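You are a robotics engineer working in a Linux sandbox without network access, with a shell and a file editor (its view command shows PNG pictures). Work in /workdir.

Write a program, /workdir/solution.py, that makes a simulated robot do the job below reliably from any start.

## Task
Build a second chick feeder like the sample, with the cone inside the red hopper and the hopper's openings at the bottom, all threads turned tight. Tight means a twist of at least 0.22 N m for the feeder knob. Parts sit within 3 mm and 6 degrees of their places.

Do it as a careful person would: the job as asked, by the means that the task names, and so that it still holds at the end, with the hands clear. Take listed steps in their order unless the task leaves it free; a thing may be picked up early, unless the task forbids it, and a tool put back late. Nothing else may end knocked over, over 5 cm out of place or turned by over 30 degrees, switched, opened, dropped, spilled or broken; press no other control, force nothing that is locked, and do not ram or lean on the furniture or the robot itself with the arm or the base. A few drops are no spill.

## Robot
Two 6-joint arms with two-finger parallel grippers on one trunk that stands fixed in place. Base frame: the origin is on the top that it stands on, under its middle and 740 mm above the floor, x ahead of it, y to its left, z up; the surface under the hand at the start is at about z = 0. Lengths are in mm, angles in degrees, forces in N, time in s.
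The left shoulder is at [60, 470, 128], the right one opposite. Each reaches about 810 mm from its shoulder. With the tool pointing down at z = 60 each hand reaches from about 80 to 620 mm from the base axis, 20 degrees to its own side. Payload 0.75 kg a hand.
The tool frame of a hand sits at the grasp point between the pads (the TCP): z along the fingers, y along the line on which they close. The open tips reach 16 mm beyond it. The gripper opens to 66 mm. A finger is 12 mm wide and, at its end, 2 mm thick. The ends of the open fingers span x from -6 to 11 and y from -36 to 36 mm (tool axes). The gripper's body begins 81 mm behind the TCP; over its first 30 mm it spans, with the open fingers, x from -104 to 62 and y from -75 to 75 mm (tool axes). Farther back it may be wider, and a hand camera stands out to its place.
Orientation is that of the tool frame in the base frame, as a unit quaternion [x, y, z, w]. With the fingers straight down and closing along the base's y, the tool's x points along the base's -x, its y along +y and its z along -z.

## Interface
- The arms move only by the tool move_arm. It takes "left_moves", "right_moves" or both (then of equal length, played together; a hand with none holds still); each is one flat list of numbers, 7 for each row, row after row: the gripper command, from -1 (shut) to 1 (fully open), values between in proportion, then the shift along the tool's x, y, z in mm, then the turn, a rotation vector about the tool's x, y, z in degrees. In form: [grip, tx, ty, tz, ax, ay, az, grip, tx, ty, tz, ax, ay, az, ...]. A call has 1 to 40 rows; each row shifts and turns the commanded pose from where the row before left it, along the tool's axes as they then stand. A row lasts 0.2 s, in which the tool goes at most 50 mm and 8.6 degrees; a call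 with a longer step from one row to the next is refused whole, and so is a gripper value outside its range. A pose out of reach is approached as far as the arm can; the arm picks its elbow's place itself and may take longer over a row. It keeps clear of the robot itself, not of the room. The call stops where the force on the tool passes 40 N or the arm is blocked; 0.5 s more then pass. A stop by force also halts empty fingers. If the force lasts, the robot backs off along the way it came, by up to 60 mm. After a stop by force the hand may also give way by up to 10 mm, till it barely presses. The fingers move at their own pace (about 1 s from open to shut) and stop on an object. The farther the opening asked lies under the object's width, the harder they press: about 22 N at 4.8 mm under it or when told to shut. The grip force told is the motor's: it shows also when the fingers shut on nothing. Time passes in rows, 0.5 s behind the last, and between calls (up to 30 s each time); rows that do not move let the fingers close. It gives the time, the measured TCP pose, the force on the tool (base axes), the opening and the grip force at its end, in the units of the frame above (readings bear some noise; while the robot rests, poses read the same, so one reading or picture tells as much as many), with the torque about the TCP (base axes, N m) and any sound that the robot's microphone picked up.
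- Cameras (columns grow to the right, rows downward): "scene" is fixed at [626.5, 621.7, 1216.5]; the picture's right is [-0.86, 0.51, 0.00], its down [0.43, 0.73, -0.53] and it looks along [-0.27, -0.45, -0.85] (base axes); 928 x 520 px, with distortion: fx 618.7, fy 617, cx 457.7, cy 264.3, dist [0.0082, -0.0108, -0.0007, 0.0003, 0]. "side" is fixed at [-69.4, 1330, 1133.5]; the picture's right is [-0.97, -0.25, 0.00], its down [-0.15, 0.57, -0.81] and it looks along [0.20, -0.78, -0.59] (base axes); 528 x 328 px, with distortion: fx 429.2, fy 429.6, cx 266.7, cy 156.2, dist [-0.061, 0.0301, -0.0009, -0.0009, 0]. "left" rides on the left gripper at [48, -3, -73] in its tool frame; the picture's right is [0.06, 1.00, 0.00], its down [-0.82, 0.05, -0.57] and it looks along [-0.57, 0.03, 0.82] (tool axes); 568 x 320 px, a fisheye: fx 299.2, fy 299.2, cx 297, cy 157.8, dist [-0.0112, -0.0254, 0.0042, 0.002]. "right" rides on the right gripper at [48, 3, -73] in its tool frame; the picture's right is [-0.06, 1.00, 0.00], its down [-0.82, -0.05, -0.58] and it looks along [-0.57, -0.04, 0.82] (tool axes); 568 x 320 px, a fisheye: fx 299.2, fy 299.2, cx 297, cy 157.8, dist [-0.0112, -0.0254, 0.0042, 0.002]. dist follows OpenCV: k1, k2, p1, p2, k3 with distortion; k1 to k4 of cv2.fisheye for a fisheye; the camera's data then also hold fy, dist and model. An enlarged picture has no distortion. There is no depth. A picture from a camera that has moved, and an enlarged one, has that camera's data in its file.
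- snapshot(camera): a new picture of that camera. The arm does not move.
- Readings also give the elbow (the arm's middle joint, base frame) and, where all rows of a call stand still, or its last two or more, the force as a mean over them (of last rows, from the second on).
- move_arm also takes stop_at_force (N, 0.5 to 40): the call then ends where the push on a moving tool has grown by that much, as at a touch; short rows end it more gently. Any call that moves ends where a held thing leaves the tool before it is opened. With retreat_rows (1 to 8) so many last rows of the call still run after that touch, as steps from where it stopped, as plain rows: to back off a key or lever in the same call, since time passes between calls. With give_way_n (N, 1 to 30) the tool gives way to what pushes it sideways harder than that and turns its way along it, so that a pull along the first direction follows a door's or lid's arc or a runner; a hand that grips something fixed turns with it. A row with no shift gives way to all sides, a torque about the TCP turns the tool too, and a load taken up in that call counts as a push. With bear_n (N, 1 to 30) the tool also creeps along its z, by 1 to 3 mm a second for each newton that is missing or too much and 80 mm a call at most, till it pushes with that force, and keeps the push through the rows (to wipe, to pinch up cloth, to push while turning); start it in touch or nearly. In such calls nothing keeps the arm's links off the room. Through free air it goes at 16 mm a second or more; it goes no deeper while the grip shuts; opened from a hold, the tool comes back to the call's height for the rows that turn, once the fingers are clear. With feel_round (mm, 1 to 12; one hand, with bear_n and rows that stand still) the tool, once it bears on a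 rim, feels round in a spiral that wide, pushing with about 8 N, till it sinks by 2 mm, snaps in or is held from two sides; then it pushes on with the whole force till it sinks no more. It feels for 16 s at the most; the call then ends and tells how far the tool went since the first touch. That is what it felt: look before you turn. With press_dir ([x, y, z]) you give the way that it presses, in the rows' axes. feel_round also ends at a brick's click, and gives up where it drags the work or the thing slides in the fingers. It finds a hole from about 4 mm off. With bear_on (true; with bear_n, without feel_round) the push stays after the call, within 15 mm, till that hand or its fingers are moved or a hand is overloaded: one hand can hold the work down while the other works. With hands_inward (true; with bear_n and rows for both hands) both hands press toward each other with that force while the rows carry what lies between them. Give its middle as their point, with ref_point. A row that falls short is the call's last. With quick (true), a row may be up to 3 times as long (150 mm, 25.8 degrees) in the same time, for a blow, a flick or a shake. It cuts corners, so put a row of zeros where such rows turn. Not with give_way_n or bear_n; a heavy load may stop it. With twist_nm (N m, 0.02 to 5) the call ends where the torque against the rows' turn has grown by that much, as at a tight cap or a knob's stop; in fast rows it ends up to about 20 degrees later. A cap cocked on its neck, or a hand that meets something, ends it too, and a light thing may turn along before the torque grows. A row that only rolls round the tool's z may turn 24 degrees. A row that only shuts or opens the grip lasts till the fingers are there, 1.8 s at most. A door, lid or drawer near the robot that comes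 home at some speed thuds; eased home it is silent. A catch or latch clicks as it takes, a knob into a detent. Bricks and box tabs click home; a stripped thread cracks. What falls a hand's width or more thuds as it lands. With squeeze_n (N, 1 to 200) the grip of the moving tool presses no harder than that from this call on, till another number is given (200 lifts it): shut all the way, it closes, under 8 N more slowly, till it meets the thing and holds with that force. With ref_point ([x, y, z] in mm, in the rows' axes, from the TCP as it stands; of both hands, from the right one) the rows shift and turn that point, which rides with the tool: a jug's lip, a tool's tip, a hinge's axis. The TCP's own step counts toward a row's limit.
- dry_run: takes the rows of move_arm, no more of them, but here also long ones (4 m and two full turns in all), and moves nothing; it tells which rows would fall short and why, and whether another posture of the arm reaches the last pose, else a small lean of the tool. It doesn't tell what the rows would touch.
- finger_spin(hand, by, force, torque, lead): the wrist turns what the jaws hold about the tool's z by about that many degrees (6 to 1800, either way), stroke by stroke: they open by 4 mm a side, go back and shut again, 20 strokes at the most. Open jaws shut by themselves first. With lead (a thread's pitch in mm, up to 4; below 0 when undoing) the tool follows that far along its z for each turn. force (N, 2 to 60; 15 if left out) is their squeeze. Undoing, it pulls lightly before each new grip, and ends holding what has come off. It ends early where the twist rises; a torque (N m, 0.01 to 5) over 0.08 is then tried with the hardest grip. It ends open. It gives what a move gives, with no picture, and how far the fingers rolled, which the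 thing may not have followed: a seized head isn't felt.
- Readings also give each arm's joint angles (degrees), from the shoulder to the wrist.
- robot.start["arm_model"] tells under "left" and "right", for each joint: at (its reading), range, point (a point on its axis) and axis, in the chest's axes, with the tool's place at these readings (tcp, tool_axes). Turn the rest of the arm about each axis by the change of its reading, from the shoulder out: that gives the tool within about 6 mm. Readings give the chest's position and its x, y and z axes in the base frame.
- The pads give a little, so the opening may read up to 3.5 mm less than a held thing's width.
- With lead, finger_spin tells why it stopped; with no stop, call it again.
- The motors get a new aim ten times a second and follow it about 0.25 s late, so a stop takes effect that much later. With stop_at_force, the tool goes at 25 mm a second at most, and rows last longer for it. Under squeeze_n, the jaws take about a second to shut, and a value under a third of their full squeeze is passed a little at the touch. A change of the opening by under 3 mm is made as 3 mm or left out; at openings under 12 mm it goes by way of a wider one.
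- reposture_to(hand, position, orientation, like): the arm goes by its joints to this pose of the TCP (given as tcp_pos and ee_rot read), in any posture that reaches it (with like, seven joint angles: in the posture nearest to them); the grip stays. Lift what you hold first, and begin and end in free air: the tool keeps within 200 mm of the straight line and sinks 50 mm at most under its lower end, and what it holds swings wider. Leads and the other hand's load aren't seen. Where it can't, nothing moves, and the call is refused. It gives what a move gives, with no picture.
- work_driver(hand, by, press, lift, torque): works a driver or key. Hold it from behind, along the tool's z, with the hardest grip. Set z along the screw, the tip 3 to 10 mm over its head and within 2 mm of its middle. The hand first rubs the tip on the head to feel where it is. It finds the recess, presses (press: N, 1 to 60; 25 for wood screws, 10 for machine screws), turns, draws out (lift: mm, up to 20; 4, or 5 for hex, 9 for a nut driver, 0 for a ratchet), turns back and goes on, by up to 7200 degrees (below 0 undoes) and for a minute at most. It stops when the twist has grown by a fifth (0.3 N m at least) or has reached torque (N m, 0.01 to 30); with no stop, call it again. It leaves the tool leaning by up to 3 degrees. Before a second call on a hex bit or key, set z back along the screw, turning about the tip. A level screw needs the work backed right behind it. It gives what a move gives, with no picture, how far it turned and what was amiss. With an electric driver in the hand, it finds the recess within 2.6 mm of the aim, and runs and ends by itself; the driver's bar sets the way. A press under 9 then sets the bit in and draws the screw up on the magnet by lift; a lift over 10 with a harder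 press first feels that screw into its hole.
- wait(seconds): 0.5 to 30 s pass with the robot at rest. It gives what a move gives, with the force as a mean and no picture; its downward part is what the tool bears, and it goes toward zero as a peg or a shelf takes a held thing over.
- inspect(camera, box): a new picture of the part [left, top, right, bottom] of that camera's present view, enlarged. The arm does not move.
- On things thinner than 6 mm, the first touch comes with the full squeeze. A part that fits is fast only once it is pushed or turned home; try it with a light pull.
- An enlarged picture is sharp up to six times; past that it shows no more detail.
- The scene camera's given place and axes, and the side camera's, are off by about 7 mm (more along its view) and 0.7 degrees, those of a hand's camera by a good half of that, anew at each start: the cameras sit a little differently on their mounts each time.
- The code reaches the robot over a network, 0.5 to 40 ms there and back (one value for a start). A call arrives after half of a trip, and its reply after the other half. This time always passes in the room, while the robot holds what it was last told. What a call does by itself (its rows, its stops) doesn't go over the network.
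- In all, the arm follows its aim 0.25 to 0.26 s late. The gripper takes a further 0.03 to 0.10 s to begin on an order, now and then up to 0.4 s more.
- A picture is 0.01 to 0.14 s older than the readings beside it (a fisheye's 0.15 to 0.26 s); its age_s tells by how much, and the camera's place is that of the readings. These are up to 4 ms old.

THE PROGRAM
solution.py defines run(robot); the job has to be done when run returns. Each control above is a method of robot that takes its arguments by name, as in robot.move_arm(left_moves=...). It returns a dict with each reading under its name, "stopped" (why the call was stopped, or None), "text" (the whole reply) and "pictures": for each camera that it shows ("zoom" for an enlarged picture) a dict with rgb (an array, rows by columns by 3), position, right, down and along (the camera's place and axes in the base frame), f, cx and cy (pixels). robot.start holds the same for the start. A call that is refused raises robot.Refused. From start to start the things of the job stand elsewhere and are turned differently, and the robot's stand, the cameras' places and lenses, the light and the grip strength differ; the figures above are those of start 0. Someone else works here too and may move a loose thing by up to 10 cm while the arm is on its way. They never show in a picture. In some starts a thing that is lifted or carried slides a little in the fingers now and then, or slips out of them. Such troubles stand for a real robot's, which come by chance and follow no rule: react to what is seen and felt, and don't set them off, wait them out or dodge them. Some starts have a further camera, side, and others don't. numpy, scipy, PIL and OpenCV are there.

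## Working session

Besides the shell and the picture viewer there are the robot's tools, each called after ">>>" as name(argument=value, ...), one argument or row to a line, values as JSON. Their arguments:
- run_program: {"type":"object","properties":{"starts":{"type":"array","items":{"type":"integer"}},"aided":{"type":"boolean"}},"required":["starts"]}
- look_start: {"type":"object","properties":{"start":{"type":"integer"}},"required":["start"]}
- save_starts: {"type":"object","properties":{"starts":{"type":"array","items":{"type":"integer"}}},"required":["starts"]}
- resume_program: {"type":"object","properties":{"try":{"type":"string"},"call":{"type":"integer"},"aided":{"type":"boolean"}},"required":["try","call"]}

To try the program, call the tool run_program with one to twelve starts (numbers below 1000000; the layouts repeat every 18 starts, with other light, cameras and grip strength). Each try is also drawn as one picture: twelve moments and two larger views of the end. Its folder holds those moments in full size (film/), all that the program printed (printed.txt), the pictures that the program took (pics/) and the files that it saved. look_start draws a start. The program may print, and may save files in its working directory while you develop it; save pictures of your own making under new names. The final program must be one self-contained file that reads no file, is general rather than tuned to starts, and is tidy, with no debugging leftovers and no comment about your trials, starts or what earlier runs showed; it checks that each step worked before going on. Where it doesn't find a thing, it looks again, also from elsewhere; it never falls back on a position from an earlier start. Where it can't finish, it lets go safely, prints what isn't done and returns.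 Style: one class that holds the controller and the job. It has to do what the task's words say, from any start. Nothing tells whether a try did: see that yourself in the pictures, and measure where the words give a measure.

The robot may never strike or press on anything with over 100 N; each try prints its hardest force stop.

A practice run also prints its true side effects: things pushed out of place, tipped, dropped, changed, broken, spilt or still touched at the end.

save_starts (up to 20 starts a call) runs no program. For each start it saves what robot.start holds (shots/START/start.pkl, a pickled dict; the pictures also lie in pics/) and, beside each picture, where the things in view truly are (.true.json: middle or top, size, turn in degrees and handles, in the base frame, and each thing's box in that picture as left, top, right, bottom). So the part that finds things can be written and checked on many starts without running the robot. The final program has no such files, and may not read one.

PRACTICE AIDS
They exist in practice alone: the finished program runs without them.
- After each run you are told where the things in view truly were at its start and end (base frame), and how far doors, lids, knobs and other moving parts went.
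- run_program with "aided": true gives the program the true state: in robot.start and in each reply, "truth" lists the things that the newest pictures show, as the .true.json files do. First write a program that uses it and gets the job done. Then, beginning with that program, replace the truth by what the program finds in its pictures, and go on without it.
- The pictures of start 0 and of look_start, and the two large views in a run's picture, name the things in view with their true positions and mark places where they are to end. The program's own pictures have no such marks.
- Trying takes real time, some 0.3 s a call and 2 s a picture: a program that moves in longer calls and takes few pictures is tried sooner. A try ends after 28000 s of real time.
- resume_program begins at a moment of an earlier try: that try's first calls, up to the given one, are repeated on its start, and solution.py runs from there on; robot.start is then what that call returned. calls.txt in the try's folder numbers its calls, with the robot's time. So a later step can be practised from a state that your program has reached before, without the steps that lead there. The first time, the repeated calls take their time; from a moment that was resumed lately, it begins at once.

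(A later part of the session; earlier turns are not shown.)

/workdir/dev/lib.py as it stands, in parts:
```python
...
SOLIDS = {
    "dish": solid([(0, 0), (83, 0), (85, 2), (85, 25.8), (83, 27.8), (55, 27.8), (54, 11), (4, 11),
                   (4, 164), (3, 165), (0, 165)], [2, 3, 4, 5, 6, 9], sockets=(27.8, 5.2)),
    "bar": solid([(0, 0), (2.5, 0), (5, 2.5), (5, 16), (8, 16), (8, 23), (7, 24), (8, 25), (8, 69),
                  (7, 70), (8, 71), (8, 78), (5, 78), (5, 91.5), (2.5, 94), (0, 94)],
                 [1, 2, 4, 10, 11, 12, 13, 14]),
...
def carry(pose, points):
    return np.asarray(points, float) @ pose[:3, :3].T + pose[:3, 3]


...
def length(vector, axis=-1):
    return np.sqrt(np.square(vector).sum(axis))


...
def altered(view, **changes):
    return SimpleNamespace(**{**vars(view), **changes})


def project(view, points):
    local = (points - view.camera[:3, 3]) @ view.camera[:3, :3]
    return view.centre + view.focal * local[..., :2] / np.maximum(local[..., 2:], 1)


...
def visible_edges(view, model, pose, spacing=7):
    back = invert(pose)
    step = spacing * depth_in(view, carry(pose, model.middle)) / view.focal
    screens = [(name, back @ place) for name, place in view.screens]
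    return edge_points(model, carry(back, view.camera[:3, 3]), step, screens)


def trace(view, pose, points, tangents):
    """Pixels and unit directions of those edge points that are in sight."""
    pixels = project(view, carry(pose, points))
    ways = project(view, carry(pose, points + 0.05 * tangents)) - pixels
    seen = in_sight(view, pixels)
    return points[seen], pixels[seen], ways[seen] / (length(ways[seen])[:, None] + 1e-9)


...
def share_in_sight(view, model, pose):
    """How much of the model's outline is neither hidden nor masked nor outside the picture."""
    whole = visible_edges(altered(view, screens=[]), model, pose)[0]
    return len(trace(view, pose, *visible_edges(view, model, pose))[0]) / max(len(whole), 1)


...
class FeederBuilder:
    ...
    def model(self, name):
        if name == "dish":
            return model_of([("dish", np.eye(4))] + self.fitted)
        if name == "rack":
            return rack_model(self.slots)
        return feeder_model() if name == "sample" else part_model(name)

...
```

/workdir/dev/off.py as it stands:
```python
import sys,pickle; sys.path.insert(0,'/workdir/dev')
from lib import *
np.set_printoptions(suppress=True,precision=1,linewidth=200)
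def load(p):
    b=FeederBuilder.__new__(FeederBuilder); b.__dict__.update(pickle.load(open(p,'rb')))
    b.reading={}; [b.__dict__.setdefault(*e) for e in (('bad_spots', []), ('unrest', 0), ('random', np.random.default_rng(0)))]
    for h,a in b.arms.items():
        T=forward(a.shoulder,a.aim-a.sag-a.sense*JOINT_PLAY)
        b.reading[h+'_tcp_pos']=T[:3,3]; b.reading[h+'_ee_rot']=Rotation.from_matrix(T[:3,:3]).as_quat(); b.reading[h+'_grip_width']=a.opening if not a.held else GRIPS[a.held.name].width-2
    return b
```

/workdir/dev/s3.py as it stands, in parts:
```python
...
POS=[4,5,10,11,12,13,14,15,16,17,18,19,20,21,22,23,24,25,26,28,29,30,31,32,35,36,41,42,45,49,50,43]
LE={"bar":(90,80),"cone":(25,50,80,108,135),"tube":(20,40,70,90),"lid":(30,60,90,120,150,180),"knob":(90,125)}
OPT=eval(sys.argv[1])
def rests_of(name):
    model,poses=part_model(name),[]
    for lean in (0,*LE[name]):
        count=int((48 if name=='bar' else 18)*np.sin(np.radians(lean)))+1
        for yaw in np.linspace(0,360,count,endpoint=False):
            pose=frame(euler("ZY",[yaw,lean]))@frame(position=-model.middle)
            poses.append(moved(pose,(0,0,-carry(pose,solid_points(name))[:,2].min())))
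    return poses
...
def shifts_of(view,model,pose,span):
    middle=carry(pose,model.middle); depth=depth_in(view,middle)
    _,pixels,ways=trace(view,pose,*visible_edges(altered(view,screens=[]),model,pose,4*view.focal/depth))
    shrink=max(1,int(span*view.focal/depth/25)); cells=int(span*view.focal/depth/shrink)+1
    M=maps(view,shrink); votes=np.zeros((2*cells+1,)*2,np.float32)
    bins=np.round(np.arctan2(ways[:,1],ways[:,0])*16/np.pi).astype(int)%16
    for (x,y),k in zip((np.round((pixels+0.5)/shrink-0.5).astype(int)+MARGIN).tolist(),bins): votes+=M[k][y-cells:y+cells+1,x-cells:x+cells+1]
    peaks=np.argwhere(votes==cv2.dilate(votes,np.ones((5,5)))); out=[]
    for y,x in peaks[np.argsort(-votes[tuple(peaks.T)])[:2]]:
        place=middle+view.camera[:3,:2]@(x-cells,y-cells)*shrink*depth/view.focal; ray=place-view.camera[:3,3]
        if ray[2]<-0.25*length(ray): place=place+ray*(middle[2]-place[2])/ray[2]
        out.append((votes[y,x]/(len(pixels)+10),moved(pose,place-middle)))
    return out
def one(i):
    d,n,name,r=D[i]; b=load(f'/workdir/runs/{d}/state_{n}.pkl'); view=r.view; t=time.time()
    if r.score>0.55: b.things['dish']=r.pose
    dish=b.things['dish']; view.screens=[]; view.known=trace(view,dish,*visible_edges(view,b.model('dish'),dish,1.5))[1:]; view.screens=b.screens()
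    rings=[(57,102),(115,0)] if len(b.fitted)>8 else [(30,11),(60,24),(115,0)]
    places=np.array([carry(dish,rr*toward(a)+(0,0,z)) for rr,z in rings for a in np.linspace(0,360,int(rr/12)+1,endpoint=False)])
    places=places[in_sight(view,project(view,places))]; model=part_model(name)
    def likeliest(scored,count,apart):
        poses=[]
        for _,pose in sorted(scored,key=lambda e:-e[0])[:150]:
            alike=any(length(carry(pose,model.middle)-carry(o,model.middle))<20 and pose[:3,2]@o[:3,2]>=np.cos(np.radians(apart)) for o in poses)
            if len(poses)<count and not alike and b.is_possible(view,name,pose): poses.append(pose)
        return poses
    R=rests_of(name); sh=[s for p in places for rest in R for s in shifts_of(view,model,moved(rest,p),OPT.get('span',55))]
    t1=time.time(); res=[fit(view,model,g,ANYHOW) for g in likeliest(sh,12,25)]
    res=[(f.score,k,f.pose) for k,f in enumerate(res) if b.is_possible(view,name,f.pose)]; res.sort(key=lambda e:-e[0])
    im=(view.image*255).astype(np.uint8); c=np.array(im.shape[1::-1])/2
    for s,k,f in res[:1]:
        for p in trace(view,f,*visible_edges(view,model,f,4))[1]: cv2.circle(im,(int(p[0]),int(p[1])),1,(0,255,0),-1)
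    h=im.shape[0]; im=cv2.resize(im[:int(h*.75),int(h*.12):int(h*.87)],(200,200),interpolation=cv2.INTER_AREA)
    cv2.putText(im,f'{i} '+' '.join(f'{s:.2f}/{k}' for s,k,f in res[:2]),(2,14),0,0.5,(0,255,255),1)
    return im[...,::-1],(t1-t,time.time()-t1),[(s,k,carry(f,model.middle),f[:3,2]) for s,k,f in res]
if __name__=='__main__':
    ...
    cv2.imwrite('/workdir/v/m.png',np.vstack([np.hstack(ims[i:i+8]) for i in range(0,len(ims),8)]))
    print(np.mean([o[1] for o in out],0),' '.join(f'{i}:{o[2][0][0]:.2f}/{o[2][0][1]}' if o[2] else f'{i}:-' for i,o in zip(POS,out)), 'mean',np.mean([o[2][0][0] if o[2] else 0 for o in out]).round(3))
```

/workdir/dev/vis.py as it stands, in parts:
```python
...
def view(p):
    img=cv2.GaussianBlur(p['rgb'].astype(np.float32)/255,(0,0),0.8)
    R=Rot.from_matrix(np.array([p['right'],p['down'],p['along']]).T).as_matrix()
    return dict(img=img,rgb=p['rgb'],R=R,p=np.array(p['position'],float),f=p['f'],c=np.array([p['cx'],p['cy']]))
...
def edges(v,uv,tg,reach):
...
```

View /workdir/v/m.png

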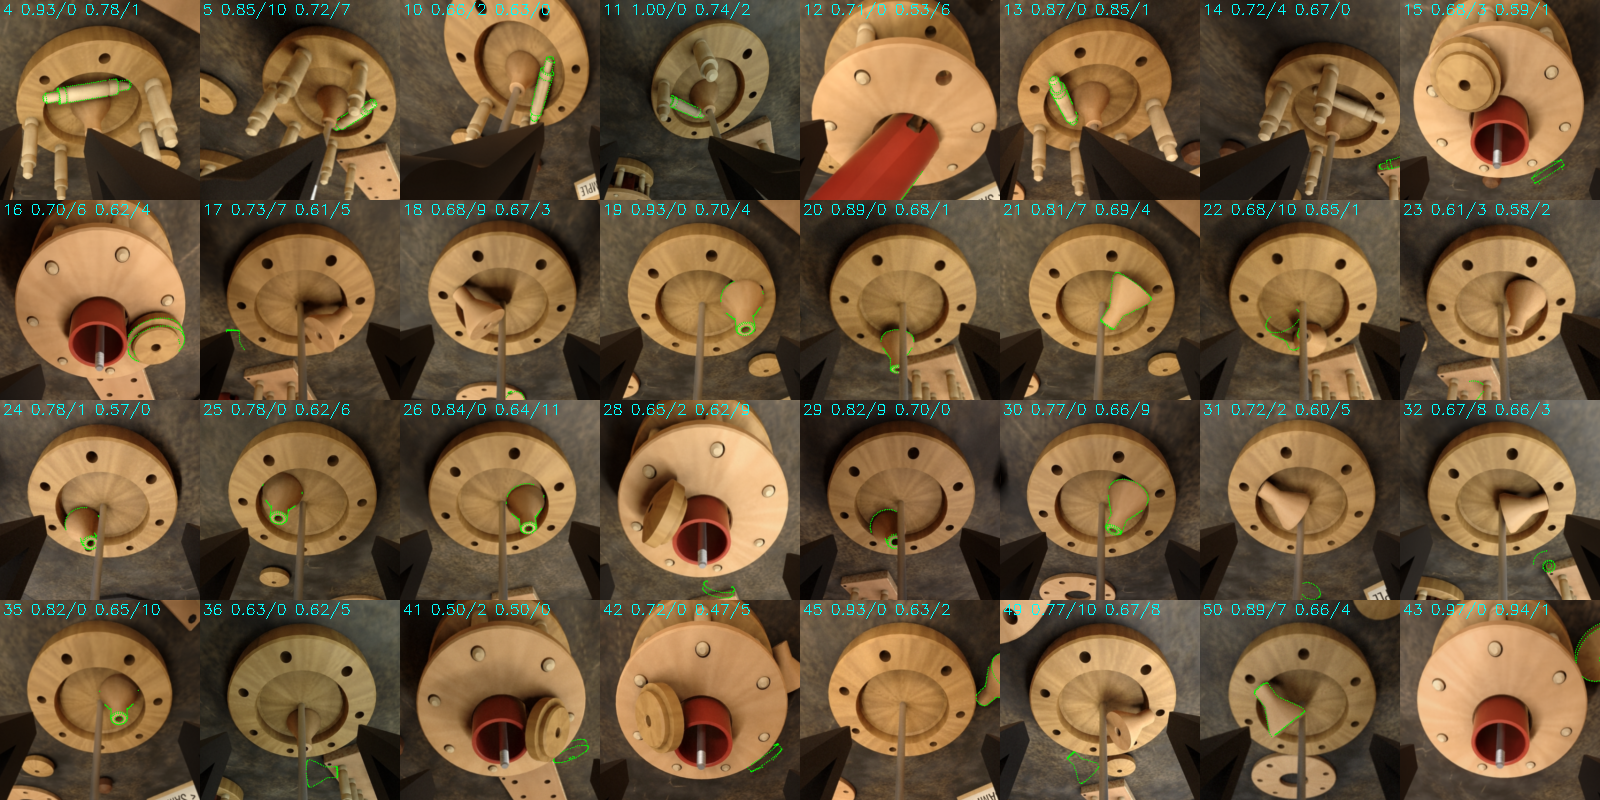

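```bash
cd /workdir/dev && python3 - <<'E'
s=open('s3.py').read()
s=s.replace("OPT=eval","""TRUE={4:(87,91),5:(152,116),10:(143,90),11:(85,106),12:(95,165),13:(63,100),14:(150,106),15:(66,76),16:(156,138),17:(120,125),18:(80,112),19:(143,103),20:(97,146),21:(120,98),22:(112,138),23:(122,105),24:(83,127),25:(80,102),26:(126,108),28:(62,112),29:(84,123),30:(122,105),31:(80,103),32:(118,112),35:(120,103),36:(102,125),41:(150,128),42:(58,124),45:(190,95),49:(128,128),50:(75,112),43:(190,50)}
OPT=eval""")
s=s.replace("def rests_of","""if OPT.get('rims'): SOLIDS['lid'].rims=[0,1,3,4,6]; SOLIDS['cone'].rims=[0,1,4,5,6] if OPT['rims']==1 else [0,1,4,6]
def rests_of""")
s=s.replace("""    _,pixels,ways=trace(view,pose,*visible_edges(altered(view,screens=[]),model,pose,4*view.focal/depth))""","""    edges=visible_edges(altered(view,screens=[]),model,pose,OPT.get('step',4)*view.focal/depth); _,pixels,ways=trace(view,pose,*edges)""")
s=s.replace("votes[y,x]/(len(pixels)+10)","votes[y,x]/((len(edges[0])+len(pixels))/2)**OPT.get('pow',1)")
s=s.replace("(48 if name=='bar' else 18)","(48 if name=='bar' else OPT.get('yaws',18))")
s=s.replace("likeliest(sh,12,25)","likeliest(sh,OPT.get('n',30),25)").replace("[:150]","[:400]").replace("model.middle))<20 and","model.middle))<OPT.get('near',20) and")
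s=s.replace("res=[(f.score,k,f.pose)","res=[(f.score-0.3*(1-share_in_sight(view,model,f.pose)),k,f.pose)")
s=s.replace("[(s,k,carry(f,model.middle),f[:3,2]) for s,k,f in res]","[(s,k,length((project(view,carry(f,model.middle))-(h*.12,0))*200/(.75*h)-TRUE[i])<11) for s,k,f in res]")
s=s[:s.index("    print(np.mean")]+"""    rank=[next((j for j,e in enumerate(o[2]) if e[2] and e[0]>0.62),99) for o in out]
    print(np.mean([o[1] for o in out],0),'top1',sum(r==0 for r in rank),'top3',sum(r<3 for r in rank),'mean',np.mean([max([e[0] for e in o[2] if e[2]]+[0.4]) for o in out]).round(3),'miss',[i for i,r in zip(POS,rank) if r>2])
"""
open('s3.py','w').write(s)
E
export OMP_NUM_THREADS=1 OPENBLAS_NUM_THREADS=1; for o in "dict()" "dict(rims=1,step=2.5)" "dict(rims=1,step=2.5,sup=1)" "dict(rims=1,step=2.5,span=35)" "dict(rims=1,step=2.5,span=35,top=0.015)" "dict(rims=1,step=2.5,span=35,top=0.015,sup=1)" "dict(rims=1,step=2.5,span=35,top=0.015,sup=1,near=8,pow=0.5)"; do echo -n "$o "; python3 s3.py "$o"; done
```

```text
dict() [1.8 3.2] top1 18 top3 19 mean 0.695 miss [11, 12, 17, 18, 22, 28, 29, 32, 36, 41, 49, 50, 43]
dict(rims=1,step=2.5) [1.9 2.9] top1 16 top3 19 mean 0.678 miss [10, 12, 15, 16, 17, 18, 22, 28, 29, 36, 49, 50, 43]
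dict(rims=1,step=2.5,sup=1) [2.  2.8] top1 20 top3 22 mean 0.71 miss [12, 15, 17, 18, 22, 24, 29, 35, 49, 43]
dict(rims=1,step=2.5,span=35) [2.5 3.1] top1 23 top3 24 mean 0.731 miss [12, 14, 15, 17, 22, 29, 49, 43]
dict(rims=1,step=2.5,span=35,top=0.015) [2.5 3.3] top1 19 top3 23 mean 0.703 miss [12, 14, 15, 17, 22, 29, 36, 49, 43]
dict(rims=1,step=2.5,span=35,top=0.015,sup=1) [2.5 3.3] top1 23 top3 25 mean 0.741 miss [12, 15, 17, 22, 29, 32, 43]
dict(rims=1,step=2.5,span=35,top=0.015,sup=1,near=8,pow=0.5) 
Still running in the background as job /tmp/bash_jobs.1000/30ff02d5632c (pid 4135).
```

```bash
cd /workdir && wc -l src/*.py && cat /tmp/bash_jobs.1000/30ff02d5632c/stdout | tail -20; ls runs | tail -5
```

```text
   277 src/a_head.py
   432 src/b_vision.py
   272 src/c_motion.py
   307 src/d_look.py
   222 src/e_handle.py
   405 src/z_job.py
  1915 total
dict() [1.8 3.2] top1 18 top3 19 mean 0.695 miss [11, 12, 17, 18, 22, 28, 29, 32, 36, 41, 49, 50, 43]
dict(rims=1,step=2.5) [1.9 2.9] top1 16 top3 19 mean 0.678 miss [10, 12, 15, 16, 17, 18, 22, 28, 29, 36, 49, 50, 43]
dict(rims=1,step=2.5,sup=1) [2.  2.8] top1 20 top3 22 mean 0.71 miss [12, 15, 17, 18, 22, 24, 29, 35, 49, 43]
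dict(rims=1,step=2.5,span=35) [2.5 3.1] top1 23 top3 24 mean 0.731 miss [12, 14, 15, 17, 22, 29, 49, 43]
dict(rims=1,step=2.5,span=35,top=0.015) [2.5 3.3] top1 19 top3 23 mean 0.703 miss [12, 14, 15, 17, 22, 29, 36, 49, 43]
dict(rims=1,step=2.5,span=35,top=0.015,sup=1) [2.5 3.3] top1 23 top3 25 mean 0.741 miss [12, 15, 17, 22, 29, 32, 43]
dict(rims=1,step=2.5,span=35,top=0.015,sup=1,near=8,pow=0.5) 046_start2
046_start4
046_start6
046_start7
046_start9
```

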